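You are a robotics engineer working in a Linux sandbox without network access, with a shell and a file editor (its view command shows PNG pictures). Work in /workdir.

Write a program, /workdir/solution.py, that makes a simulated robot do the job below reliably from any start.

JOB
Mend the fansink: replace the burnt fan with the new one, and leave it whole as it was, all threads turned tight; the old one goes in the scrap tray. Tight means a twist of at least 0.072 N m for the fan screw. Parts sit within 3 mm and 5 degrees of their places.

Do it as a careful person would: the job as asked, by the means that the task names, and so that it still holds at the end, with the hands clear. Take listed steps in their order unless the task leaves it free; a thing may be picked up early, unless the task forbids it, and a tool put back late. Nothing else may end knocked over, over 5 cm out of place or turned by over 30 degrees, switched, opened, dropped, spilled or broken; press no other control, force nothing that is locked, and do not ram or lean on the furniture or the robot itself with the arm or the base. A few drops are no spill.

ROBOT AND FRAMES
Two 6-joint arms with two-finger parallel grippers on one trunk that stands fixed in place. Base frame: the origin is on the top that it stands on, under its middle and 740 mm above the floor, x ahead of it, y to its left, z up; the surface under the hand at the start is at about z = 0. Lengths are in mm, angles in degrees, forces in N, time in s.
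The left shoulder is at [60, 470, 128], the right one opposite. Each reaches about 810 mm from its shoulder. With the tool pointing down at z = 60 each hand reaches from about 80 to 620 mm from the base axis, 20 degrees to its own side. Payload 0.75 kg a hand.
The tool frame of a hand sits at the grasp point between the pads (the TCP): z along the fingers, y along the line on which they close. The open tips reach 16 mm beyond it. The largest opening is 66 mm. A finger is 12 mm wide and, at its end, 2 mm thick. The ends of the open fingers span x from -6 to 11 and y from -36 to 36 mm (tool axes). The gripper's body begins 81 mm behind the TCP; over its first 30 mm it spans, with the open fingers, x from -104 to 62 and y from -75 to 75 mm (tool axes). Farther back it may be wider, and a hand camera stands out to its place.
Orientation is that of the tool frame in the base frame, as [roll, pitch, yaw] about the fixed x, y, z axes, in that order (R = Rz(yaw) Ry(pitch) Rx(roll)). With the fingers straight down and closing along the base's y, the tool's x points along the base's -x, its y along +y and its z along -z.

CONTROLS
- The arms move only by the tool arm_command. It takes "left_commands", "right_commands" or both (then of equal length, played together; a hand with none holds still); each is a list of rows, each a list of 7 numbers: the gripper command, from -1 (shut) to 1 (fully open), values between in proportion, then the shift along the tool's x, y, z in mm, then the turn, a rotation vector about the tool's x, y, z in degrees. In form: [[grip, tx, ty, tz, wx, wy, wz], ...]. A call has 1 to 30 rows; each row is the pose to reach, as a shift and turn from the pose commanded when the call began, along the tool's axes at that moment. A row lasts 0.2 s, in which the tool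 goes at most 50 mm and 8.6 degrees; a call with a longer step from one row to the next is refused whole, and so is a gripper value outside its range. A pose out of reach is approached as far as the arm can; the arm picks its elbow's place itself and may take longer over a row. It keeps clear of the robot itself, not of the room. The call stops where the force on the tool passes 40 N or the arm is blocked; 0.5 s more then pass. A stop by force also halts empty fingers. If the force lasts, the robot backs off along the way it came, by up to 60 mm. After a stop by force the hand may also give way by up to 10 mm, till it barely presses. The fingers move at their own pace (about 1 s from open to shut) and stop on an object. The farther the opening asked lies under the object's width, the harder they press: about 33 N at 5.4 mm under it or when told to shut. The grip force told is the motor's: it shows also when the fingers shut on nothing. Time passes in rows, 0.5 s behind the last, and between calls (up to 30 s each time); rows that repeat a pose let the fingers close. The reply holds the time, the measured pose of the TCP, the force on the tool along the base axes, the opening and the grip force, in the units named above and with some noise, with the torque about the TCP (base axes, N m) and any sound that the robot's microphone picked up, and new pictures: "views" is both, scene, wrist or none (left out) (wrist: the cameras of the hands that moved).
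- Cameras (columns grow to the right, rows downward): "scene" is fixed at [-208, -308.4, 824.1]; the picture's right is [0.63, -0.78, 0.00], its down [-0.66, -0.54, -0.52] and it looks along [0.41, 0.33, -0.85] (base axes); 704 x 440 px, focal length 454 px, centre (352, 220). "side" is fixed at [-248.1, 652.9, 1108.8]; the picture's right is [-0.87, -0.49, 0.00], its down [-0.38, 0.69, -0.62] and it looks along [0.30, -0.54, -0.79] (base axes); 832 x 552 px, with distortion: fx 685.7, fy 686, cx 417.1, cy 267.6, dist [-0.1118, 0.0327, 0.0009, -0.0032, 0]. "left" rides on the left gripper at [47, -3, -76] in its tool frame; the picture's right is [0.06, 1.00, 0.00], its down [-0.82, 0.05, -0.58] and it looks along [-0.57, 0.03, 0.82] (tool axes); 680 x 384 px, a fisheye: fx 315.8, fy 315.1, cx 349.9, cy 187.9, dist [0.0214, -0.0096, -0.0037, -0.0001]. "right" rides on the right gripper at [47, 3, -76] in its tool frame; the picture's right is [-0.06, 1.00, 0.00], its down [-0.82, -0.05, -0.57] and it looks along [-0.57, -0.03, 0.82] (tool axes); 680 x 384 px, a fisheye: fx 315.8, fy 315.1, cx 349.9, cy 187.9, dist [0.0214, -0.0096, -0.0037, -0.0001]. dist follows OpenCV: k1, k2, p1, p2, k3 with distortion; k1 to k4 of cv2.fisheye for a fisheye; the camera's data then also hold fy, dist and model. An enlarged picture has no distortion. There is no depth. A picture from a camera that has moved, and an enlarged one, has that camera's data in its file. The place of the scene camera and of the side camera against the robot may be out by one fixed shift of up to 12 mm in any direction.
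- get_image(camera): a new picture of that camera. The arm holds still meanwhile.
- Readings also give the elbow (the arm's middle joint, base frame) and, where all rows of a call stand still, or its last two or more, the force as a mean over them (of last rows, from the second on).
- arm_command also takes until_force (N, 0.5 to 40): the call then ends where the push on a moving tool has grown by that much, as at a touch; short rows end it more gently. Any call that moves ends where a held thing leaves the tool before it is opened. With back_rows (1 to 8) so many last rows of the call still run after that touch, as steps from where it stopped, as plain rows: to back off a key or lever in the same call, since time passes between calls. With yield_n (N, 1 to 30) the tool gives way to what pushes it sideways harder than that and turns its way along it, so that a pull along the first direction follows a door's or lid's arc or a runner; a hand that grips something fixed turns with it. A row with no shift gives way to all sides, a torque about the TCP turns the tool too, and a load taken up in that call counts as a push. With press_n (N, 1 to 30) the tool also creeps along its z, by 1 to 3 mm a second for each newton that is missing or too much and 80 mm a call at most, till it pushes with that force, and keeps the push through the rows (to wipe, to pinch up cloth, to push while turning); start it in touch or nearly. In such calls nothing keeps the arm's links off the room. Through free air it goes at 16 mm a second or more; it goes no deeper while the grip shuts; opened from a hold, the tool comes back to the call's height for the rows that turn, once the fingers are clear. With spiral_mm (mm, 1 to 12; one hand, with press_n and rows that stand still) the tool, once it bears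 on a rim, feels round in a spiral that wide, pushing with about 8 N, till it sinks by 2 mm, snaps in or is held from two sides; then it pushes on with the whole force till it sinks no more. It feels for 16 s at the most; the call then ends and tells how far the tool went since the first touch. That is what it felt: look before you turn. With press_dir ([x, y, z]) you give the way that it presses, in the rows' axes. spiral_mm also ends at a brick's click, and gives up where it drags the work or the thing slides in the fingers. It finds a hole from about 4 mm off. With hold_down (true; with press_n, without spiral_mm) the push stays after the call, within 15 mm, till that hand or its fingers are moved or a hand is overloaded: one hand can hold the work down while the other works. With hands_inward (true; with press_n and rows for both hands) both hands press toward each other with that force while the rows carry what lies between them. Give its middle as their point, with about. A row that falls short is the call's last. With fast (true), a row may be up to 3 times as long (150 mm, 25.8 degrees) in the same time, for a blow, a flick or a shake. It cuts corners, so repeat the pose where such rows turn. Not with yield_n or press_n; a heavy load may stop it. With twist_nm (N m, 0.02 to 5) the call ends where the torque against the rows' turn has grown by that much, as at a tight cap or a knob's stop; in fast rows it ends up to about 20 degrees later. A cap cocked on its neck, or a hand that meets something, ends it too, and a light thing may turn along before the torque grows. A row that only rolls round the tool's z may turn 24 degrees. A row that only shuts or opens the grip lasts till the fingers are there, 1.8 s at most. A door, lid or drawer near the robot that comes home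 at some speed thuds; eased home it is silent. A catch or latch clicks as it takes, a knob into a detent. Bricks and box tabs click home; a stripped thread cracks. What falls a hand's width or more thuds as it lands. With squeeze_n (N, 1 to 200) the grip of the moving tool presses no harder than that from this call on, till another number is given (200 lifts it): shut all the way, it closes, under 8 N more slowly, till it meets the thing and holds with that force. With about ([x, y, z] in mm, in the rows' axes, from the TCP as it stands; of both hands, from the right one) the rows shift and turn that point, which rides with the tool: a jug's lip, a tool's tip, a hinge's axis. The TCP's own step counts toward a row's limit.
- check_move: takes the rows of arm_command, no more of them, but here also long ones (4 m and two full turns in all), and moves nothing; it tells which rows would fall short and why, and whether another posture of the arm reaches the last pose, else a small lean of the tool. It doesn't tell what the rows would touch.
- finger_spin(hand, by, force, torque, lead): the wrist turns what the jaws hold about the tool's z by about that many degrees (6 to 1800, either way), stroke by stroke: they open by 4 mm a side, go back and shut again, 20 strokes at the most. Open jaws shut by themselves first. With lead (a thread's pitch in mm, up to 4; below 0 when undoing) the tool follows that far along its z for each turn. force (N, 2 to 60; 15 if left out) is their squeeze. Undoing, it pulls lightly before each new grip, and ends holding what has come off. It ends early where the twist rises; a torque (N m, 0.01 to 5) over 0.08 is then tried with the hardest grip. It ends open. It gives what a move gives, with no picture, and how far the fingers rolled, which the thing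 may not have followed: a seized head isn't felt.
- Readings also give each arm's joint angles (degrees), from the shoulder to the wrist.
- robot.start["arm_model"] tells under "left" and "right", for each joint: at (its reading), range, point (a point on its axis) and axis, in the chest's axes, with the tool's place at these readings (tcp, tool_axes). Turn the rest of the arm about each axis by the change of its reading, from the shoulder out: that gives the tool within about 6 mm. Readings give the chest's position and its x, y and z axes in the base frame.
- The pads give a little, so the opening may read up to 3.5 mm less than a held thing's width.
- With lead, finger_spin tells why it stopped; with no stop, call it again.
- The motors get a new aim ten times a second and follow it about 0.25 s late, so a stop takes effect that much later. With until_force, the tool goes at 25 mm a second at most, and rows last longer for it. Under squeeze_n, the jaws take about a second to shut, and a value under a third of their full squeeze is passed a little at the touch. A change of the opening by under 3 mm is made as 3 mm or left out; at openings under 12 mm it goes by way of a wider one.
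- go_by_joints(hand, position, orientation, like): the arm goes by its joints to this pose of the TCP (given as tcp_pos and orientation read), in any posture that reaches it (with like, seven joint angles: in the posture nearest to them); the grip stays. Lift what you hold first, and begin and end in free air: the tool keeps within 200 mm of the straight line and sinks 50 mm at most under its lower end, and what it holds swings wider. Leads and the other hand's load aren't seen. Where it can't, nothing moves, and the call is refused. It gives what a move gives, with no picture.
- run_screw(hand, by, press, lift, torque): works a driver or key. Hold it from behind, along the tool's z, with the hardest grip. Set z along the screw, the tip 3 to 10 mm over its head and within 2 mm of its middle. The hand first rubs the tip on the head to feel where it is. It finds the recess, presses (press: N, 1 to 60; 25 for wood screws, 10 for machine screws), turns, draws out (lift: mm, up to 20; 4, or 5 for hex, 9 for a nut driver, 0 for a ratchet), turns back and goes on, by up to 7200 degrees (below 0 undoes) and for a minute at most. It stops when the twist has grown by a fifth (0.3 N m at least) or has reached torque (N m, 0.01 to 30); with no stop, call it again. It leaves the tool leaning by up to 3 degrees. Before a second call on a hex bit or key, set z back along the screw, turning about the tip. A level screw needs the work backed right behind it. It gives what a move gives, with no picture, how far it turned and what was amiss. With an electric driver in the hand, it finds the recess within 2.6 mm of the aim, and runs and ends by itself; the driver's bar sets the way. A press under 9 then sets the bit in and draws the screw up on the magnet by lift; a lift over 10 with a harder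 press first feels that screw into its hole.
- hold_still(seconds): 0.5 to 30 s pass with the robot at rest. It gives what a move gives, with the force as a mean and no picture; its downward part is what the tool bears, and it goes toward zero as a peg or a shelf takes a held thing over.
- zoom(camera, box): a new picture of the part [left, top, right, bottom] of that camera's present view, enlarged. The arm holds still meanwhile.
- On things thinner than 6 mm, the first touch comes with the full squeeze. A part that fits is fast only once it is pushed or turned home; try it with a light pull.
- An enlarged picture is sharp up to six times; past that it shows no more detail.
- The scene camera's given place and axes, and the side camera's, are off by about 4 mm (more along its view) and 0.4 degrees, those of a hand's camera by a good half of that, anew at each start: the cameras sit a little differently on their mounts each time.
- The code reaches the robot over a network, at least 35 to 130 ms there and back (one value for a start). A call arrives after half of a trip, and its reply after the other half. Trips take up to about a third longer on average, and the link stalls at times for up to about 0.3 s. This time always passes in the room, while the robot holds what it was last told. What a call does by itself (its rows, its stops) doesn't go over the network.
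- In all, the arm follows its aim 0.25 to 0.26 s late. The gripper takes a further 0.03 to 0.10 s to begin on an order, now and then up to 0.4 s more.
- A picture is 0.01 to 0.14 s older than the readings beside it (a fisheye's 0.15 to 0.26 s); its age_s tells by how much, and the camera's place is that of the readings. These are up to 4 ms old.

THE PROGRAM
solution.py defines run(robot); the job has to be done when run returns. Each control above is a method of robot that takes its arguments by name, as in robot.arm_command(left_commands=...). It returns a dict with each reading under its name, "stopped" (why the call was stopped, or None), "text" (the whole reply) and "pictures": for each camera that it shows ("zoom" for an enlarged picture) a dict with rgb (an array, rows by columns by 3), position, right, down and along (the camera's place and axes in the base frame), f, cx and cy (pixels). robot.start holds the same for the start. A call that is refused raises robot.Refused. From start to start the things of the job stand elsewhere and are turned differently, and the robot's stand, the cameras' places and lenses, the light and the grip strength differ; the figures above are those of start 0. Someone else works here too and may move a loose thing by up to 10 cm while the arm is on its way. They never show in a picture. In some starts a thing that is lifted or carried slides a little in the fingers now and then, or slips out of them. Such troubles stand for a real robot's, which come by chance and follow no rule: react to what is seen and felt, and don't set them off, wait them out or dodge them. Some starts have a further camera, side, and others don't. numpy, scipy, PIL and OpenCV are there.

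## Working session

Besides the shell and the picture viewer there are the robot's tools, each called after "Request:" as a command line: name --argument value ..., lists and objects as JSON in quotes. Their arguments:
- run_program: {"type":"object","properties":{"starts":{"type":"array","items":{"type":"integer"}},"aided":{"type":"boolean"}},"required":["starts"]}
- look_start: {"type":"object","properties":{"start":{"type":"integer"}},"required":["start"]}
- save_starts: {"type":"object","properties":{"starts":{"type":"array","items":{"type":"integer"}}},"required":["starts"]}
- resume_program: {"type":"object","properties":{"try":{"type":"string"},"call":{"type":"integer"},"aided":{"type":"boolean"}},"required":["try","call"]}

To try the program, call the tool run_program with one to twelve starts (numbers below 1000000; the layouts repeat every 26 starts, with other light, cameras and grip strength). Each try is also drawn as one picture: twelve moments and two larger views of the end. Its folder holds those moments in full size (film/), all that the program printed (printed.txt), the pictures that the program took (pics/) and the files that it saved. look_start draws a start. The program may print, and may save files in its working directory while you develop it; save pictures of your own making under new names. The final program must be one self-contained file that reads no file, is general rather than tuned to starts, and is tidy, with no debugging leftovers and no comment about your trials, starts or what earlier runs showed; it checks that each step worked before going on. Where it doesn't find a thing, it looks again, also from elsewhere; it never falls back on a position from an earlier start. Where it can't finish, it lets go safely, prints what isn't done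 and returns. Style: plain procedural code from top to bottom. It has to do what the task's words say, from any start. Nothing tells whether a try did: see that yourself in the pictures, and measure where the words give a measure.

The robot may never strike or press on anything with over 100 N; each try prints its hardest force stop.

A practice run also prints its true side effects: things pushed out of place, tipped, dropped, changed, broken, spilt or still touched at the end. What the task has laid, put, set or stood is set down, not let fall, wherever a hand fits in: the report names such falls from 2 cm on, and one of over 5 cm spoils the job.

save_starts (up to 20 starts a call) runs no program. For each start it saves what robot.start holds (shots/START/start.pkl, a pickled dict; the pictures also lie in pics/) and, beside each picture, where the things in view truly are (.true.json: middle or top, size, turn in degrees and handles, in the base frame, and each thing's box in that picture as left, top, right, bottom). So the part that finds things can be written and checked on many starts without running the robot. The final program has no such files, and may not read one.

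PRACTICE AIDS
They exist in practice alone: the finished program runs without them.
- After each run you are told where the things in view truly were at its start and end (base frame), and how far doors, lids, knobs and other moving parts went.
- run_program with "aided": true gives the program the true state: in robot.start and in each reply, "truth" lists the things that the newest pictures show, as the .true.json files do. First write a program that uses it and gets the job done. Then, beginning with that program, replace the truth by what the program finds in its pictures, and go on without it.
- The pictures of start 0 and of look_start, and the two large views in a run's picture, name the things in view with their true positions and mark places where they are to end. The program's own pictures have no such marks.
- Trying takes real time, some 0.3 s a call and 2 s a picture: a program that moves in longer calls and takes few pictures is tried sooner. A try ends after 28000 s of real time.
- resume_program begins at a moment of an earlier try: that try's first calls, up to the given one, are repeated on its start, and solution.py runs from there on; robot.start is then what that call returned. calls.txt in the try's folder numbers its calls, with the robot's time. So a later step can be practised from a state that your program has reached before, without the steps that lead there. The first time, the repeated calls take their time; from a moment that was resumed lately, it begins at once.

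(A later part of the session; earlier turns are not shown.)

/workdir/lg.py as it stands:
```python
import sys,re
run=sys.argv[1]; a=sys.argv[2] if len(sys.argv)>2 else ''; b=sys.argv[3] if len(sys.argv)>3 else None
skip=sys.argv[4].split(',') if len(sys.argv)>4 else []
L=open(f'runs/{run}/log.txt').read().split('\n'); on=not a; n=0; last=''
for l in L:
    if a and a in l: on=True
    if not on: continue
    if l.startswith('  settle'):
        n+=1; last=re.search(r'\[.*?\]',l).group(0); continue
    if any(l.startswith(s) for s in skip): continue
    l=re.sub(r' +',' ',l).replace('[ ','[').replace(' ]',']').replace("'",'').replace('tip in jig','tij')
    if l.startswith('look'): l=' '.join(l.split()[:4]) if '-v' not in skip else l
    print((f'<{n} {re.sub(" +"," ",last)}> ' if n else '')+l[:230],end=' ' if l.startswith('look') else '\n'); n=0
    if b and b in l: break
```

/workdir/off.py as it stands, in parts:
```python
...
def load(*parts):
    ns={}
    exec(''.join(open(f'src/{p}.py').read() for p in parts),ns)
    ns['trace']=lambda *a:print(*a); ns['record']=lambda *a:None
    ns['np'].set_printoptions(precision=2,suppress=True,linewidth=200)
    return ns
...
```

Request:
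run_program --starts '[0,2,4,7,8,9,10,11,12,13,16,17]' --aided true

```text
start 0: the program ran to its end; ended at 658 s after 505 calls; force stops 0; side effects: none; picture: runs/020_start0/film.png
truly, at the start (base frame, mm): server heat sink middle [110.0, -50.0, 39.0], turned -90.0 degrees; new fan middle [69.0, -186.0, 13.0], turned -91.0 degrees; finger guard middle [110.0, -50.0, 66.0], turned -90.0 degrees; fan screw middle [85.0, -26.0, 54.0], turned -90.0 degrees; fan screw middle [134.0, -75.0, 54.0], turned -90.0 degrees; burnt fan middle [110.0, -50.0, 51.0], turned -90.0 degrees; scrap tray top [139.0, 225.0, 4.0], turned -114.0 degrees; fansink leaflet middle [378.0, 196.0, 133.0], turned -91.0 degrees; cold plate leaflet middle [347.0, -264.0, 133.0], turned 93.0 degrees; scrap tray middle [139.0, 225.0, 18.0], turned -114.0 degrees; hose fitting middle [615.0, 174.0, 23.0], turned 90.0 degrees; hex driver middle [602.0, 290.0, 69.0], turned 90.0 degrees; short cross screwdriver middle [-10.0, -283.0, 69.0], turned -90.0 degrees; copper base plate middle [580.0, -210.0, 9.0], turned 90.0 degrees; skived fin insert middle [695.0, 0.0, 7.0], turned 90.0 degrees; socket screw middle [695.0, 165.0, 18.0], turned 90.0 degrees
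truly, at the end (base frame, mm): server heat sink middle [110.0, -50.0, 39.0], turned -90.0 degrees; new fan middle [110.0, -50.0, 50.0], turned -91.0 degrees; finger guard middle [110.0, -50.0, 66.0], turned -90.0 degrees; fan screw middle [86.0, -25.0, 54.0], turned 111.0 degrees; fan screw middle [134.0, -75.0, 54.0], turned 94.0 degrees; burnt fan middle [144.0, 220.0, 17.0], turned -90.0 degrees; scrap tray top [139.0, 225.0, 4.0], turned -114.0 degrees; short cross screwdriver middle [-10.0, -283.0, 69.0], turned -90.0 degrees; scrap tray middle [139.0, 225.0, 18.0], turned -114.0 degrees; cold plate leaflet middle [347.0, -264.0, 133.0], turned 93.0 degrees; fansink leaflet middle [378.0, 196.0, 133.0], turned -91.0 degrees
The fansink is mended.

start 2: the program ran to its end; ended at 225 s after 146 calls; force stops 0; side effects: none; picture: runs/020_start2/film.png
truly, at the start (base frame, mm): server heat sink middle [110.0, 0.0, 39.0], turned -90.0 degrees; new fan middle [107.0, -288.0, 13.0], turned -47.0 degrees; finger guard middle [110.0, 0.0, 66.0], turned -90.0 degrees; fan screw middle [134.0, -25.0, 54.0], turned -90.0 degrees; burnt fan middle [110.0, 0.0, 51.0], turned -90.0 degrees; scrap tray top [96.0, 246.0, 4.0], turned -92.0 degrees; cold plate leaflet middle [336.0, -210.0, 133.0], turned 90.0 degrees; fansink leaflet middle [339.0, 281.0, 133.0], turned -75.0 degrees; scrap tray middle [96.0, 246.0, 18.0], turned -92.0 degrees; hose fitting middle [615.0, 176.0, 23.0], turned 90.0 degrees; hose fitting middle [615.0, 224.0, 23.0], turned 90.0 degrees; short cross screwdriver middle [-10.0, -233.0, 69.0], turned -90.0 degrees; copper base plate middle [580.0, -160.0, 9.0], turned 90.0 degrees; manifold block middle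 [580.0, -305.0, 8.0], turned 90.0 degrees; skived fin insert middle [695.0, 50.0, 7.0], turned 90.0 degrees; skived fin insert middle [695.0, -25.0, 7.0], turned 90.0 degrees
truly, at the end (base frame, mm): server heat sink middle [110.0, 0.0, 39.0], turned -90.0 degrees; new fan middle [107.0, -288.0, 13.0], turned -47.0 degrees; finger guard middle [110.0, 0.0, 67.0], turned -90.0 degrees; fan screw middle [86.0, 24.0, 57.0], turned 147.0 degrees; fan screw middle [135.0, -25.0, 57.0], turned 143.0 degrees; burnt fan middle [110.0, 0.0, 51.0], turned -90.0 degrees; scrap tray top [96.0, 246.0, 4.0], turned -92.0 degrees; short cross screwdriver middle [-10.0, -233.0, 69.0], turned -90.0 degrees; cold plate leaflet middle [336.0, -210.0, 133.0], turned 90.0 degrees; scrap tray middle [96.0, 246.0, 18.0], turned -92.0 degrees; fansink leaflet middle [339.0, 281.0, 133.0], turned -75.0 degrees
Stopped: the guard is not in its place. Not done: put the burnt fan in the scrap tray, fit the new fan, put the guard back, tighten the screws.

start 4: the program ran to its end; ended at 657 s after 499 calls; force stops 0; side effects: none; picture: runs/020_start4/film.png
truly, at the start (base frame, mm): server heat sink middle [110.0, 0.0, 39.0], turned -90.0 degrees; new fan middle [127.0, -157.0, 13.0], turned 129.0 degrees; finger guard middle [110.0, 0.0, 66.0], turned -90.0 degrees; burnt fan middle [110.0, 0.0, 51.0], turned -90.0 degrees; scrap tray top [81.0, 203.0, 4.0], turned -89.0 degrees; fansink leaflet middle [340.0, 294.0, 133.0], turned -74.0 degrees; cold plate leaflet middle [336.0, -210.0, 133.0], turned 90.0 degrees; dust cap middle [535.0, 171.0, 10.0], turned 90.0 degrees; dust cap middle [535.0, 229.0, 10.0], turned 90.0 degrees; manifold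 block middle [580.0, -305.0, 8.0], turned 90.0 degrees; scrap tray middle [81.0, 203.0, 18.0], turned -89.0 degrees; hex driver middle [601.0, 341.0, 69.0], turned 90.0 degrees; copper base plate middle [580.0, -160.0, 9.0], turned 90.0 degrees
truly, at the end (base frame, mm): server heat sink middle [110.0, 0.0, 39.0], turned -90.0 degrees; new fan middle [110.0, 0.0, 51.0], turned 89.0 degrees; finger guard middle [110.0, 0.0, 66.0], turned -91.0 degrees; fan screw middle [86.0, 25.0, 54.0], turned 127.0 degrees; fan screw middle [134.0, -25.0, 54.0], turned 134.0 degrees; burnt fan middle [79.0, 200.0, 17.0], turned -90.0 degrees; scrap tray top [81.0, 203.0, 4.0], turned -89.0 degrees; short cross screwdriver middle [-10.0, -233.0, 69.0], turned -90.0 degrees; scrap tray middle [81.0, 203.0, 18.0], turned -89.0 degrees; fansink leaflet middle [340.0, 294.0, 133.0], turned -74.0 degrees; cold plate leaflet middle [336.0, -210.0, 133.0], turned 90.0 degrees
The fansink is mended.

start 7: the program ran to its end; ended at 654 s after 534 calls; force stops 0; side effects: none; picture: runs/020_start7/film.png
truly, at the start (base frame, mm): server heat sink middle [110.0, 0.0, 39.0], turned -90.0 degrees; new fan middle [162.0, -193.0, 13.0], turned -78.0 degrees; finger guard middle [110.0, 0.0, 66.0], turned -90.0 degrees; fan screw middle [86.0, 24.0, 54.0], turned -90.0 degrees; fan screw middle [134.0, -25.0, 54.0], turned -90.0 degrees; burnt fan middle [110.0, 0.0, 51.0], turned -90.0 degrees; scrap tray top [22.0, 255.0, 4.0], turned -102.0 degrees; cold plate leaflet middle [336.0, -210.0, 133.0], turned 90.0 degrees; fansink leaflet middle [276.0, 320.0, 133.0], turned -96.0 degrees; dust cap middle [535.0, 229.0, 10.0], turned 90.0 degrees;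 dust cap middle [535.0, 171.0, 10.0], turned 90.0 degrees; copper base plate middle [580.0, -160.0, 9.0], turned 90.0 degrees; hex driver middle [602.0, 340.0, 69.0], turned 90.0 degrees; hose fitting middle [615.0, 224.0, 23.0], turned 90.0 degrees; hose fitting middle [615.0, 176.0, 23.0], turned 90.0 degrees; manifold block middle [580.0, -305.0, 8.0], turned 90.0 degrees
truly, at the end (base frame, mm): server heat sink middle [110.0, 0.0, 39.0], turned -90.0 degrees; new fan middle [110.0, 0.0, 51.0], turned -90.0 degrees; finger guard middle [110.0, 0.0, 66.0], turned -91.0 degrees; fan screw middle [86.0, 25.0, 54.0], turned 73.0 degrees; fan screw middle [134.0, -25.0, 54.0], turned 129.0 degrees; burnt fan middle [25.0, 252.0, 17.0], turned -90.0 degrees; scrap tray top [22.0, 255.0, 4.0], turned -102.0 degrees; short cross screwdriver middle [-10.0, -233.0, 69.0], turned -90.0 degrees; fansink leaflet middle [276.0, 320.0, 133.0], turned -96.0 degrees; scrap tray middle [22.0, 255.0, 18.0], turned -102.0 degrees; cold plate leaflet middle [336.0, -210.0, 133.0], turned 90.0 degrees
The fansink is mended.

start 8: the program ran to its end; ended at 610 s after 491 calls; force stops 0; side effects: none; picture: runs/020_start8/film.png
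truly, at the start (base frame, mm): server heat sink middle [110.0, 0.0, 39.0], turned -90.0 degrees; new fan middle [91.0, -159.0, 13.0], turned -95.0 degrees; finger guard middle [110.0, 0.0, 66.0], turned -90.0 degrees; fan screw middle [134.0, -25.0, 54.0], turned -90.0 degrees; burnt fan middle [110.0, 0.0, 51.0], turned -90.0 degrees; scrap tray top [48.0, 204.0, 4.0], turned -112.0 degrees; cold plate leaflet middle [342.0, -212.0, 133.0], turned 91.0 degrees; fansink leaflet middle [347.0, 253.0, 133.0], turned -75.0 degrees; copper base plate middle [580.0, -160.0, 9.0], turned 90.0 degrees; manifold block middle [580.0, -305.0, 8.0], turned 90.0 degrees; scrap tray middle [48.0, 204.0, 18.0], turned -112.0 degrees; short cross screwdriver middle [-10.0, -233.0, 69.0], turned -90.0 degrees; hex driver middle [602.0, 340.0, 69.0], turned 90.0 degrees; fibre gasket middle [685.0, -160.0, 18.0], turned 90.0 degrees; hose fitting middle [615.0, 176.0, 23.0], turned 90.0 degrees; hose fitting middle [615.0, 224.0, 23.0], turned 90.0 degrees
truly, at the end (base frame, mm): server heat sink middle [110.0, 0.0, 39.0], turned -90.0 degrees; new fan middle [110.0, 0.0, 51.0], turned -91.0 degrees; finger guard middle [110.0, 0.0, 66.0], turned -91.0 degrees; fan screw middle [86.0, 25.0, 54.0], turned 117.0 degrees; fan screw middle [134.0, -25.0, 54.0], turned 127.0 degrees; burnt fan middle [47.0, 206.0, 17.0], turned -90.0 degrees; scrap tray top [48.0, 204.0, 4.0], turned -112.0 degrees; short cross screwdriver middle [-10.0, -233.0, 69.0], turned -90.0 degrees; scrap tray middle [48.0, 204.0, 18.0], turned -112.0 degrees; cold plate leaflet middle [342.0, -212.0, 133.0], turned 91.0 degrees; fansink leaflet middle [347.0, 253.0, 133.0], turned -75.0 degrees
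The fansink is mended.

start 9: the program ran to its end; ended at 684 s after 530 calls; force stops 0; side effects: none; picture: runs/020_start9/film.png
truly, at the start (base frame, mm): server heat sink middle [110.0, 0.0, 39.0], turned -90.0 degrees; new fan middle [127.0, -178.0, 13.0], turned -139.0 degrees; finger guard middle [110.0, 0.0, 66.0], turned -90.0 degrees; burnt fan middle [110.0, 0.0, 51.0], turned -90.0 degrees; scrap tray top [8.0, 173.0, 4.0], turned -80.0 degrees; fansink leaflet middle [306.0, 337.0, 133.0], turned -80.0 degrees; dust cap middle [535.0, 171.0, 10.0], turned 90.0 degrees; cold plate leaflet middle [336.0, -210.0, 133.0], turned 90.0 degrees; manifold block middle [580.0, -305.0, 8.0], turned 90.0 degrees; hose fitting middle [615.0, 224.0, 23.0], turned 90.0 degrees; hex driver middle [601.0, 341.0, 69.0], turned 90.0 degrees; scrap tray middle [8.0, 173.0, 18.0], turned -80.0 degrees; copper base plate middle [580.0, -160.0, 9.0], turned 90.0 degrees; skived fin insert middle [695.0, 50.0, 7.0], turned 90.0 degrees
truly, at the end (base frame, mm): server heat sink middle [110.0, 0.0, 39.0], turned -90.0 degrees; new fan middle [110.0, 1.0, 51.0], turned 180.0 degrees; finger guard middle [110.0, 1.0, 66.0], turned -90.0 degrees; fan screw middle [86.0, 25.0, 54.0], turned 96.0 degrees; fan screw middle [134.0, -25.0, 54.0], turned 131.0 degrees; burnt fan middle [15.0, 177.0, 17.0], turned -90.0 degrees; scrap tray top [8.0, 173.0, 4.0], turned -80.0 degrees; short cross screwdriver middle [-10.0, -233.0, 69.0], turned -90.0 degrees; fansink leaflet middle [306.0, 337.0, 133.0], turned -80.0 degrees; scrap tray middle [8.0, 173.0, 18.0], turned -80.0 degrees; cold plate leaflet middle [336.0, -210.0, 133.0], turned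 90.0 degrees
The fansink is mended.

start 10: the program ran to its end; ended at 168 s after 101 calls; force stops 0; side effects: none; picture: runs/020_start10/film.png
truly, at the start (base frame, mm): server heat sink middle [110.0, -50.0, 39.0], turned -90.0 degrees; new fan middle [134.0, -285.0, 13.0], turned -27.0 degrees; finger guard middle [110.0, -50.0, 66.0], turned -90.0 degrees; fan screw middle [85.0, -26.0, 54.0], turned -90.0 degrees; fan screw middle [134.0, -75.0, 54.0], turned -90.0 degrees; burnt fan middle [110.0, -50.0, 51.0], turned -90.0 degrees; scrap tray top [72.0, 170.0, 4.0], turned -60.0 degrees; cold plate leaflet middle [349.0, -267.0, 133.0], turned 93.0 degrees; fansink leaflet middle [303.0, 244.0, 133.0], turned -94.0 degrees; short cross screwdriver middle [-10.0, -283.0, 69.0], turned -90.0 degrees; scrap tray middle [72.0, 170.0, 18.0], turned -60.0 degrees; dust cap middle [535.0, 121.0, 10.0], turned 90.0 degrees; dust cap middle [535.0, 179.0, 10.0], turned 90.0 degrees; hose fitting middle [615.0, 126.0, 23.0], turned 90.0 degrees; copper base plate middle [580.0, -210.0, 9.0], turned 90.0 degrees; manifold block middle [580.0, -355.0, 8.0], turned 90.0 degrees
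truly, at the end (base frame, mm): server heat sink middle [110.0, -50.0, 39.0], turned -90.0 degrees; new fan middle [134.0, -285.0, 13.0], turned -27.0 degrees; finger guard middle [110.0, -50.0, 66.0], turned -90.0 degrees; fan screw middle [86.0, -25.0, 54.0], turned -90.0 degrees; fan screw middle [135.0, -74.0, 57.0], turned 127.0 degrees; burnt fan middle [110.0, -50.0, 51.0], turned -90.0 degrees; scrap tray top [72.0, 170.0, 4.0], turned -60.0 degrees; short cross screwdriver middle [-10.0, -283.0, 69.0], turned -90.0 degrees; scrap tray middle [72.0, 170.0, 18.0], turned -60.0 degrees; cold plate leaflet middle [349.0, -267.0, 133.0], turned 93.0 degrees; fansink leaflet middle [303.0, 244.0, 133.0], turned -94.0 degrees
Stopped: a screw does not come out of its thread. Not done: undo the screws, put the burnt fan in the scrap tray, fit the new fan, put the guard back, tighten the screws.

start 11: the program ran to its end; ended at 669 s after 514 calls; force stops 0; side effects: none; picture: runs/020_start11/film.png
truly, at the start (base frame, mm): server heat sink middle [110.0, 0.0, 39.0], turned -90.0 degrees; new fan middle [114.0, -269.0, 13.0], turned 38.0 degrees; finger guard middle [110.0, 0.0, 66.0], turned -90.0 degrees; fan screw middle [86.0, 24.0, 54.0], turned -90.0 degrees; fan screw middle [134.0, -25.0, 54.0], turned -90.0 degrees; burnt fan middle [110.0, 0.0, 51.0], turned -90.0 degrees; scrap tray top [60.0, 229.0, 4.0], turned -112.0 degrees; cold plate leaflet middle [336.0, -210.0, 133.0], turned 90.0 degrees; fansink leaflet middle [298.0, 258.0, 133.0], turned -93.0 degrees; copper base plate middle [580.0, -160.0, 9.0], turned 90.0 degrees; short cross screwdriver middle [-10.0, -233.0, 69.0], turned -90.0 degrees; scrap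 tray middle [60.0, 229.0, 18.0], turned -112.0 degrees; manifold block middle [580.0, -305.0, 8.0], turned 90.0 degrees; dust cap middle [535.0, 229.0, 10.0], turned 90.0 degrees; fibre gasket middle [685.0, -160.0, 18.0], turned 90.0 degrees; hose fitting middle [615.0, 176.0, 23.0], turned 90.0 degrees
truly, at the end (base frame, mm): server heat sink middle [110.0, 0.0, 39.0], turned -90.0 degrees; new fan middle [110.0, 0.0, 51.0], turned 0.0 degrees; finger guard middle [110.0, 0.0, 66.0], turned -90.0 degrees; fan screw middle [86.0, 24.0, 54.0], turned 144.0 degrees; fan screw middle [135.0, -25.0, 54.0], turned 131.0 degrees; burnt fan middle [68.0, 229.0, 17.0], turned -90.0 degrees; scrap tray top [60.0, 229.0, 4.0], turned -112.0 degrees; short cross screwdriver middle [-10.0, -233.0, 69.0], turned -90.0 degrees; fansink leaflet middle [298.0, 258.0, 133.0], turned -93.0 degrees; scrap tray middle [60.0, 229.0, 18.0], turned -112.0 degrees; cold plate leaflet middle [336.0, -210.0, 133.0], turned 90.0 degrees
The fansink is mended.

start 12: the program ran to its end; ended at 622 s after 503 calls; force stops 0; side effects: none; picture: runs/020_start12/film.png
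truly, at the start (base frame, mm): server heat sink middle [110.0, 0.0, 39.0], turned -90.0 degrees; new fan middle [165.0, -188.0, 13.0], turned 69.0 degrees; finger guard middle [110.0, 0.0, 66.0], turned -90.0 degrees; fan screw middle [85.0, 24.0, 54.0], turned -90.0 degrees; fan screw middle [134.0, -25.0, 54.0], turned -90.0 degrees; burnt fan middle [110.0, 0.0, 51.0], turned -90.0 degrees; scrap tray top [30.0, 239.0, 4.0], turned -103.0 degrees; fansink leaflet middle [291.0, 347.0, 133.0], turned -101.0 degrees; cold plate leaflet middle [336.0, -210.0, 133.0], turned 90.0 degrees; dust cap middle [535.0, 229.0, 10.0], turned 90.0 degrees; dust cap middle [535.0, 171.0, 10.0], turned 90.0 degrees; hex driver middle [601.0, 341.0, 69.0], turned 90.0 degrees; hose fitting middle [615.0, 224.0, 23.0], turned 90.0 degrees; hose fitting middle [615.0, 176.0, 23.0], turned 90.0 degrees; short cross screwdriver middle [-10.0, -233.0, 69.0], turned -90.0 degrees; socket screw middle [695.0, 215.0, 18.0], turned 90.0 degrees
truly, at the end (base frame, mm): server heat sink middle [110.0, 0.0, 39.0], turned -90.0 degrees; new fan middle [109.0, 0.0, 51.0], turned 90.0 degrees; finger guard middle [109.0, 0.0, 66.0], turned -90.0 degrees; fan screw middle [85.0, 24.0, 54.0], turned 118.0 degrees; burnt fan middle [23.0, 234.0, 17.0], turned -90.0 degrees; scrap tray top [30.0, 239.0, 4.0], turned -103.0 degrees; short cross screwdriver middle [-10.0, -233.0, 69.0], turned -90.0 degrees; fansink leaflet middle [291.0, 347.0, 133.0], turned -101.0 degrees; scrap tray middle [30.0, 239.0, 18.0], turned -103.0 degrees; cold plate leaflet middle [336.0, -210.0, 133.0], turned 90.0 degrees
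Stopped: the fansink does not sit straight in its jig. Not done: tighten the screws.

start 13: the program ran to its end; ended at 230 s after 156 calls; force stops 0; side effects: none; picture: runs/020_start13/film.png
truly, at the start (base frame, mm): server heat sink middle [110.0, 0.0, 39.0], turned -90.0 degrees; new fan middle [112.0, -232.0, 13.0], turned -136.0 degrees; finger guard middle [110.0, 0.0, 66.0], turned -90.0 degrees; fan screw middle [86.0, 24.0, 54.0], turned -90.0 degrees; fan screw middle [134.0, -25.0, 54.0], turned -90.0 degrees; burnt fan middle [110.0, 0.0, 51.0], turned -90.0 degrees; scrap tray top [13.0, 253.0, 4.0], turned -91.0 degrees; cold plate leaflet middle [336.0, -210.0, 133.0], turned 90.0 degrees; fansink leaflet middle [338.0, 247.0, 133.0], turned -80.0 degrees; copper base plate middle [580.0, -160.0, 9.0], turned 90.0 degrees; hose fitting middle [615.0, 224.0, 23.0], turned 90.0 degrees; manifold block middle [580.0, -305.0, 8.0], turned 90.0 degrees; short cross screwdriver middle [-10.0, -233.0, 69.0], turned -90.0 degrees; scrap tray middle [13.0, 253.0, 18.0], turned -91.0 degrees; fibre gasket middle [685.0, -160.0, 18.0], turned 90.0 degrees; skived fin insert middle [695.0, -25.0, 7.0], turned 90.0 degrees
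truly, at the end (base frame, mm): server heat sink middle [110.0, 0.0, 39.0], turned -90.0 degrees; new fan middle [112.0, -232.0, 13.0], turned -136.0 degrees; finger guard middle [111.0, 0.0, 67.0], turned -90.0 degrees; fan screw middle [86.0, 24.0, 57.0], turned 132.0 degrees; fan screw middle [135.0, -24.0, 57.0], turned 153.0 degrees; burnt fan middle [110.0, 0.0, 51.0], turned -90.0 degrees; scrap tray top [13.0, 253.0, 4.0], turned -91.0 degrees; short cross screwdriver middle [-10.0, -233.0, 69.0], turned -90.0 degrees; cold plate leaflet middle [336.0, -210.0, 133.0], turned 90.0 degrees; fansink leaflet middle [338.0, 247.0, 133.0], turned -80.0 degrees; scrap tray middle [13.0, 253.0, 18.0], turned -91.0 degrees
Stopped: the guard is not in its place. Not done: put the burnt fan in the scrap tray, fit the new fan, put the guard back, tighten the screws.

start 16: the program ran to its end; ended at 611 s after 495 calls; force stops 0; side effects: none; picture: runs/020_start16/film.png
truly, at the start (base frame, mm): server heat sink middle [110.0, 0.0, 39.0], turned -90.0 degrees; new fan middle [134.0, -119.0, 13.0], turned -91.0 degrees; finger guard middle [110.0, 0.0, 66.0], turned -90.0 degrees; fan screw middle [86.0, 24.0, 54.0], turned -90.0 degrees; fan screw middle [134.0, -25.0, 54.0], turned -90.0 degrees; burnt fan middle [110.0, 0.0, 51.0], turned -90.0 degrees; scrap tray top [30.0, 204.0, 4.0], turned -91.0 degrees; cold plate leaflet middle [336.0, -210.0, 133.0], turned 90.0 degrees; fansink leaflet middle [317.0, 307.0, 133.0], turned -111.0 degrees; copper base plate middle [580.0, -160.0, 9.0], turned 90.0 degrees; dust cap middle [535.0, 171.0, 10.0], turned 90.0 degrees; dust cap middle [535.0, 229.0, 10.0], turned 90.0 degrees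; scrap tray middle [30.0, 204.0, 18.0], turned -91.0 degrees; short cross screwdriver middle [-10.0, -233.0, 69.0], turned -90.0 degrees; hex driver middle [602.0, 340.0, 69.0], turned 90.0 degrees; manifold block middle [580.0, -305.0, 8.0], turned 90.0 degrees
truly, at the end (base frame, mm): server heat sink middle [110.0, 0.0, 39.0], turned -90.0 degrees; new fan middle [110.0, 0.0, 51.0], turned -90.0 degrees; finger guard middle [110.0, 0.0, 66.0], turned -90.0 degrees; fan screw middle [86.0, 25.0, 54.0], turned 116.0 degrees; fan screw middle [134.0, -25.0, 54.0], turned 129.0 degrees; burnt fan middle [34.0, 205.0, 17.0], turned -90.0 degrees; scrap tray top [30.0, 204.0, 4.0], turned -91.0 degrees; scrap tray middle [30.0, 204.0, 18.0], turned -91.0 degrees; short cross screwdriver middle [-10.0, -233.0, 69.0], turned -90.0 degrees; fansink leaflet middle [317.0, 307.0, 133.0], turned -111.0 degrees; cold plate leaflet middle [336.0, -210.0, 133.0], turned 90.0 degrees
Stopped: the fansink does not sit straight in its jig. Not done: tighten the screws.

start 17: the program ran to its end; ended at 693 s after 547 calls; force stops 1, the hardest at 40 N; side effects: none; picture: runs/020_start17/film.png
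truly, at the start (base frame, mm): server heat sink middle [110.0, 0.0, 39.0], turned -90.0 degrees; new fan middle [176.0, -150.0, 13.0], turned -115.0 degrees; finger guard middle [110.0, 0.0, 66.0], turned -90.0 degrees; burnt fan middle [110.0, 0.0, 51.0], turned -90.0 degrees; scrap tray top [2.0, 195.0, 4.0], turned -87.0 degrees; cold plate leaflet middle [336.0, -210.0, 133.0], turned 90.0 degrees; fansink leaflet middle [298.0, 317.0, 133.0], turned -96.0 degrees; copper base plate middle [580.0, -160.0, 9.0], turned 90.0 degrees; dust cap middle [535.0, 171.0, 10.0], turned 90.0 degrees; dust cap middle [535.0, 229.0, 10.0], turned 90.0 degrees; hex driver middle [602.0, 340.0, 69.0], turned 90.0 degrees; manifold block middle [580.0, -305.0, 8.0], turned 90.0 degrees; hose fitting middle [615.0, 176.0, 23.0], turned 90.0 degrees; hose fitting middle [615.0, 224.0, 23.0], turned 90.0 degrees; fibre gasket middle [685.0, -160.0, 18.0], turned 90.0 degrees; socket screw middle [695.0, 185.0, 18.0], turned 90.0 degrees
truly, at the end (base frame, mm): server heat sink middle [110.0, 0.0, 39.0], turned -90.0 degrees; new fan middle [110.0, 0.0, 51.0], turned -90.0 degrees; finger guard middle [110.0, 0.0, 66.0], turned -91.0 degrees; fan screw middle [86.0, 25.0, 54.0], turned 128.0 degrees; fan screw middle [134.0, -25.0, 54.0], turned 137.0 degrees; burnt fan middle [1.0, 195.0, 17.0], turned -90.0 degrees; scrap tray top [2.0, 195.0, 4.0], turned -87.0 degrees; short cross screwdriver middle [-10.0, -233.0, 69.0], turned -90.0 degrees; fansink leaflet middle [298.0, 317.0, 133.0], turned -96.0 degrees; scrap tray middle [2.0, 195.0, 18.0], turned -87.0 degrees; cold plate leaflet middle [336.0, -210.0, 133.0], turned 90.0 degrees
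The fansink is mended.
```

```bash
cd /workdir; for s in 2 13 12 16; do echo "== $s"; tail -8 runs/020_start$s/log.txt | cut -c1-220; done; echo; python3 lg.py 020_start10 "corners" "TROUBLE" | cut -c1-200 | head -80
```

```text
== 2
locate 1.0 [ -4.26 -12.15   0.11  -0.68  -2.39  -4.61] tip in jig [  4.92  16.24 122.33]
look 15 t 218.7 left tip [119.83 222.56 302.2 ] facing 179.7 w 66.0
seek scrap tray 0.99 [ 97.09 240.23   2.39] 85.14
look 16 t 223.8 left tip [107.79   1.71 295.59] facing -179.99 w 66.0
mount left 1.0 [ 47.05  -2.97 -76.59] [-0.14 -0.17 -0.91 -0.03  0.02 -0.17]
locate 1.0 [-0.05  1.93 -1.25 -0.04 -0.11  0.13] tip in jig [  1.94   8.84 294.34]
on jig guard_edges 0.63 [-1.49 -0.69  5.48 -0.   -0.    0.52]
TROUBLE the guard is not in its place
== 13
locate 1.0 [ 3.87  9.63  1.66 -1.09 -1.73  0.43] tip in jig [ 12.27  40.71 124.07]
look 15 t 224.9 left tip [117.8  220.98 300.67] facing -179.68 w 65.9
seek scrap tray 0.98 [ 16.48 265.36   2.47] 89.6
look 16 t 229.3 left tip [115.58  21.44 293.72] facing 179.54 w 65.9
mount left 0.98 [ 47.21  -3.08 -76.42] [ 0.31 -0.22 -0.75 -0.12  0.04 -0.  ]
locate 1.0 [ 0.71  1.12 -0.94 -0.02  0.06  0.2 ] tip in jig [ -1.01   7.34 292.79]
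on jig guard_edges 0.78 [ 0.93 -0.34 -2.42 -0.   -0.   -0.15]
TROUBLE the guard is not in its place
== 12
locate 0.92 [-0.13  0.09  0.19  0.    0.   -0.03] tip in jig [-24.2   24.87  71.99]
guard 0.71 [-0.59 -0.02 63.03] [ 0.   -0.    0.25]
look 59 t 612.8 right tip [87.49 32.12 72.08] facing -93.54 w 15.6
head out -0.11 believed 0.0
look 60 t 621.2 right tip [111.67   7.41 110.75] facing -179.95 w 15.6
locate 1.0 [ 0.11 -0.33 -0.08  0.13 -0.09  0.06] tip in jig [  1.12   0.89 110.67]
on jig guard_edges 0.59 [-0.97 -0.09  2.77 -0.    0.    0.06]
TROUBLE the fansink does not sit straight in its jig
== 16
locate 0.98 [-0.22 -0.14  0.22 -0.   -0.   -0.03] tip in jig [-25.65  23.44  71.35]
guard 0.68 [-0.9   0.08 63.01] [ 0.   -0.   -0.36]
look 58 t 601.5 right tip [90.27 12.51 71.35] facing -94.09 w 15.6
head out -0.97 believed 0.0
look 59 t 609.8 right tip [115.6  -10.73 110.56] facing -179.88 w 15.6
locate 1.0 [ 0.39 -0.28  0.14 -0.26  0.11  0.01] tip in jig [  0.65   0.53 110.7 ]
on jig guard_edges 0.6 [-0.72  0.1   2.78 -0.    0.   -0.27]
TROUBLE the fansink does not sit straight in its jig

corners [205.24 216.63 75.27 91.04]
look 4 t 20.0 locate 1.0 [-0.15 -0.24 -0.29 0.19 0.05 0.09] tij [24.57 -24.33 83.5]
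guard 0.73 [-0.15 -0.19 62.96] [0. -0. 0.06]
<8 [-0.01 0.17 0.05]> look 5 t 26.3 head out 2.18 believed 0.0
stroke -32.0 True miss [-0.19 1.05 0.43] w 7.5 33.4 [(screw, 85, -26, 54, -90, 0), (screw, 134, -75, 54, -59, 0)]
look 6 t 30.9 head out 3.1 believed 0.06
alike 0.38
<6 [-0.45 -0.42 -0.16]> stroke -165.6 True miss [-0.13 0.87 -0.68] w 7.3 33.3 [(screw, 86, -25, 54, -90, 0), (screw, 135, -74, 54, 107, 0)]
stroke -165.6 True miss [-0.19 -0.11 -1.09] w 7.3 32.9 [(screw, 86, -25, 54, -90, 0), (screw, 135, -74, 55, -89, 0)]
<3 [-0.08 0.3 0.67]> stroke -165.6 True miss [-0.24 -0.07 0.39] w 7.8 33.2 [(screw, 86, -25, 54, -90, 0), (screw, 135, -74, 55, 74, 0)]
<5 [-0.03 -0.06 0.27]> stroke -165.6 True miss [-0.01 0.09 -0.52] w 7.3 33.7 [(screw, 86, -25, 54, -90, 0), (screw, 135, -74, 55, -121, 0)]
stroke -165.6 True miss [0.16 0.27 -0.84] w 7.5 33.3 [(screw, 86, -25, 54, -90, 0), (screw, 135, -74, 56, 44, 0)]
stroke -165.6 True miss [-0.03 -0.38 -1.15] w 7.3 33.3 [(screw, 86, -26, 54, -90, 0), (screw, 135, -75, 56, -152, 0)]
<2 [-0.68 -0.02 0.02]> stroke -165.6 True miss [-0.15 0.42 -0.19] w 7.8 32.9 [(screw, 86, -26, 54, -90, 0), (screw, 135, -75, 57, 12, 0)]
stroke -165.6 True miss [-0.25 0.27 -0.51] w 7.8 32.9 [(screw, 86, -25, 54, -90, 0), (screw, 135, -74, 57, 176, 0)]
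stroke -165.6 True miss [-0.39 0.23 -0.55] w 7.8 32.6 [(screw, 86, -25, 54, -90, 0), (screw, 135, -74, 57, -20, 1)]
stroke -165.6 True miss [-0.16 0.46 -0.67] w 7.8 32.7 [(screw, 86, -25, 54, -90, 0), (screw, 135, -74, 57, 144, 1)]
look 7 t 98.3 locate 1.0 [-0.06 -0.1 0.17 -0. -0. 0.01] tij [24.46 -25.26 73.4]
guard 0.81 [0.19 0.08 62.96] [0. -0. 0.06]
look 8 t 98.3 head out 1.36 believed 2.8
<3 [-0.53 -0.25 -0.65]> stroke -144.0 True miss [-0.18 0.18 -0.05] w 7.8 32.8 [(screw, 86, -25, 54, -90, 0), (screw, 135, -74, 57, -71, 1)]
stroke -144.0 True miss [-0.04 0.49 -0.25] w 7.8 33.2 [(screw, 86, -25, 54, -90, 0), (screw, 135, -74, 57, 73, 1)]
stroke -144.0 True miss [0.61 1.14 -0.55] w 7.8 33.4 [(screw, 86, -25, 54, -90, 0), (screw, 134, -75, 57, -144, 1)]
<3 [ 0.18 0.34 -0.15]> stroke -144.0 True miss [0.42 0.77 -0.17] w 7.8 33.1 [(screw, 86, -25, 54, -90, 0), (screw, 135, -73, 57, -2, 1)]
stroke -144.0 True miss [-0.18 0.2 -0.37] w 7.8 33.0 [(screw, 86, -25, 54, -90, 0), (screw, 135, -74, 57, 137, 1)]
look 9 t 130.9 locate 1.0 [-0.01 0.18 -0.1 -0.01 -0. -0.05] tij [25.79 -23.79 72.93]
guard 0.81 [0.22 0.2 63.01] [0. -0. 0.12]
look 10 t 130.9 head out 1.2 believed 2.8
stroke -144.0 True miss [0.18 -0. -1.14] w 7.8 32.6 [(screw, 86, -25, 54, -90, 0), (screw, 135, -73, 58, -82, 1)]
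<4 [-0.16 0.16 0.12]> stroke -144.0 True miss [-0.14 0.06 -0.28] w 7.8 32.8 [(screw, 86, -25, 54, -90, 0), (screw, 135, -74, 57, 60, 1)]
stroke -144.0 True miss [0.5 0.2 -1.18] w 7.8 33.1 [(screw, 86, -25, 54, -90, 0), (screw, 135, -74, 58, -157, 1)]
<3 [-0.58 -0.55 -0.36]> stroke -144.0 True miss [0.14 0.09 -0.47] w 7.8 33.2 [(screw, 86, -25, 54, -90, 0), (screw, 135, -74, 57, -16, 0)]
<2 [ 0.46 -0.38 0.13]> stroke -144.0 True miss [0.42 0.05 -0.29] w 7.8 32.6 [(screw, 86, -25, 54, -90, 0), (screw, 135, -74, 57, 127, 0)]
look 11 t 165.1 locate 1.0 [0.01 0.17 0.19 -0. 0. 0.05] tij [24.45 -23.16 73.47]
guard 0.72 [0.2 0.18 63.] [0. -0. 0.01]
look 12 t 165.1 head out -0.22 believed 2.8
TROUBLE a screw does not come out of its thread
```

```bash
cd /workdir && ls shots/0 shots/0/pics start0/pics | head -40; python3 - <<'E'
import json,glob
for f in sorted(glob.glob('shots/0/pics/*scene*.true.json')):
    d=json.load(open(f))
    for t in (d if isinstance(d,list) else d.get('things',d)):
        if any(k in str(t.get('name')) for k in ('fan','guard','sink','tray')): print(t)
E
```

```text
shots/0:
pics
start.pkl

shots/0/pics:
000_left.json
000_left.png
000_left.true.json
000_right.json
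000_right.png
000_right.true.json
000_scene.json
000_scene.png
000_scene.true.json
000_side.json
000_side.png
000_side.true.json

start0/pics:
000_left.json
000_left.png
000_right.json
000_right.png
000_scene.json
000_scene.png
000_side.json
000_side.png
{'name': 'server heat sink', 'centre': [110.0, -50.0, 39.0], 'size': [90.0, 66.0, 61.0], 'yaw': -90.0, 'tilt': 0, 'foot_top_z': [8.0, 69.0], 'box': [328, 223, 385, 276]}
{'name': 'new fan', 'centre': [69.0, -186.0, 13.0], 'size': [60.0, 60.0, 25.0], 'yaw': -91.0, 'tilt': 0, 'foot_top_z': [0.0, 25.0], 'box': [378, 286, 423, 333]}
{'name': 'finger guard', 'centre': [110.0, -50.0, 66.0], 'size': [60.0, 60.0, 7.0], 'yaw': -90.0, 'tilt': 0, 'foot_top_z': [63.0, 70.0], 'box': [334, 220, 379, 260]}
{'name': 'fan screw', 'centre': [85.0, -26.0, 54.0], 'size': [9.0, 9.0, 40.0], 'yaw': -90.0, 'tilt': 0, 'foot_top_z': [34.0, 74.0]}
{'name': 'fan screw', 'centre': [134.0, -75.0, 54.0], 'size': [9.0, 9.0, 40.0], 'yaw': -90.0, 'tilt': 0, 'foot_top_z': [34.0, 74.0]}
{'name': 'burnt fan', 'centre': [110.0, -50.0, 51.0], 'size': [60.0, 60.0, 25.0], 'yaw': -90.0, 'tilt': 0, 'foot_top_z': [38.0, 63.0], 'box': [335, 228, 378, 266]}
{'name': 'scrap tray', 'top': [139.0, 225.0, 4.0], 'size': [148.0, 118.0], 'yaw': -114.0}
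{'name': 'fansink leaflet', 'centre': [378.0, 196.0, 133.0], 'size': [420.0, 193.0, 265.0], 'yaw': -91.0, 'tilt': 0, 'foot_top_z': [0.0, 265.0], 'box': [257, 2, 453, 191]}
{'name': 'scrap tray', 'centre': [139.0, 225.0, 18.0], 'size': [176.0, 130.0, 35.0], 'yaw': -114.0, 'tilt': 0, 'foot_top_z': [0.0, 35.0], 'box': [225, 131, 310, 215]}
```

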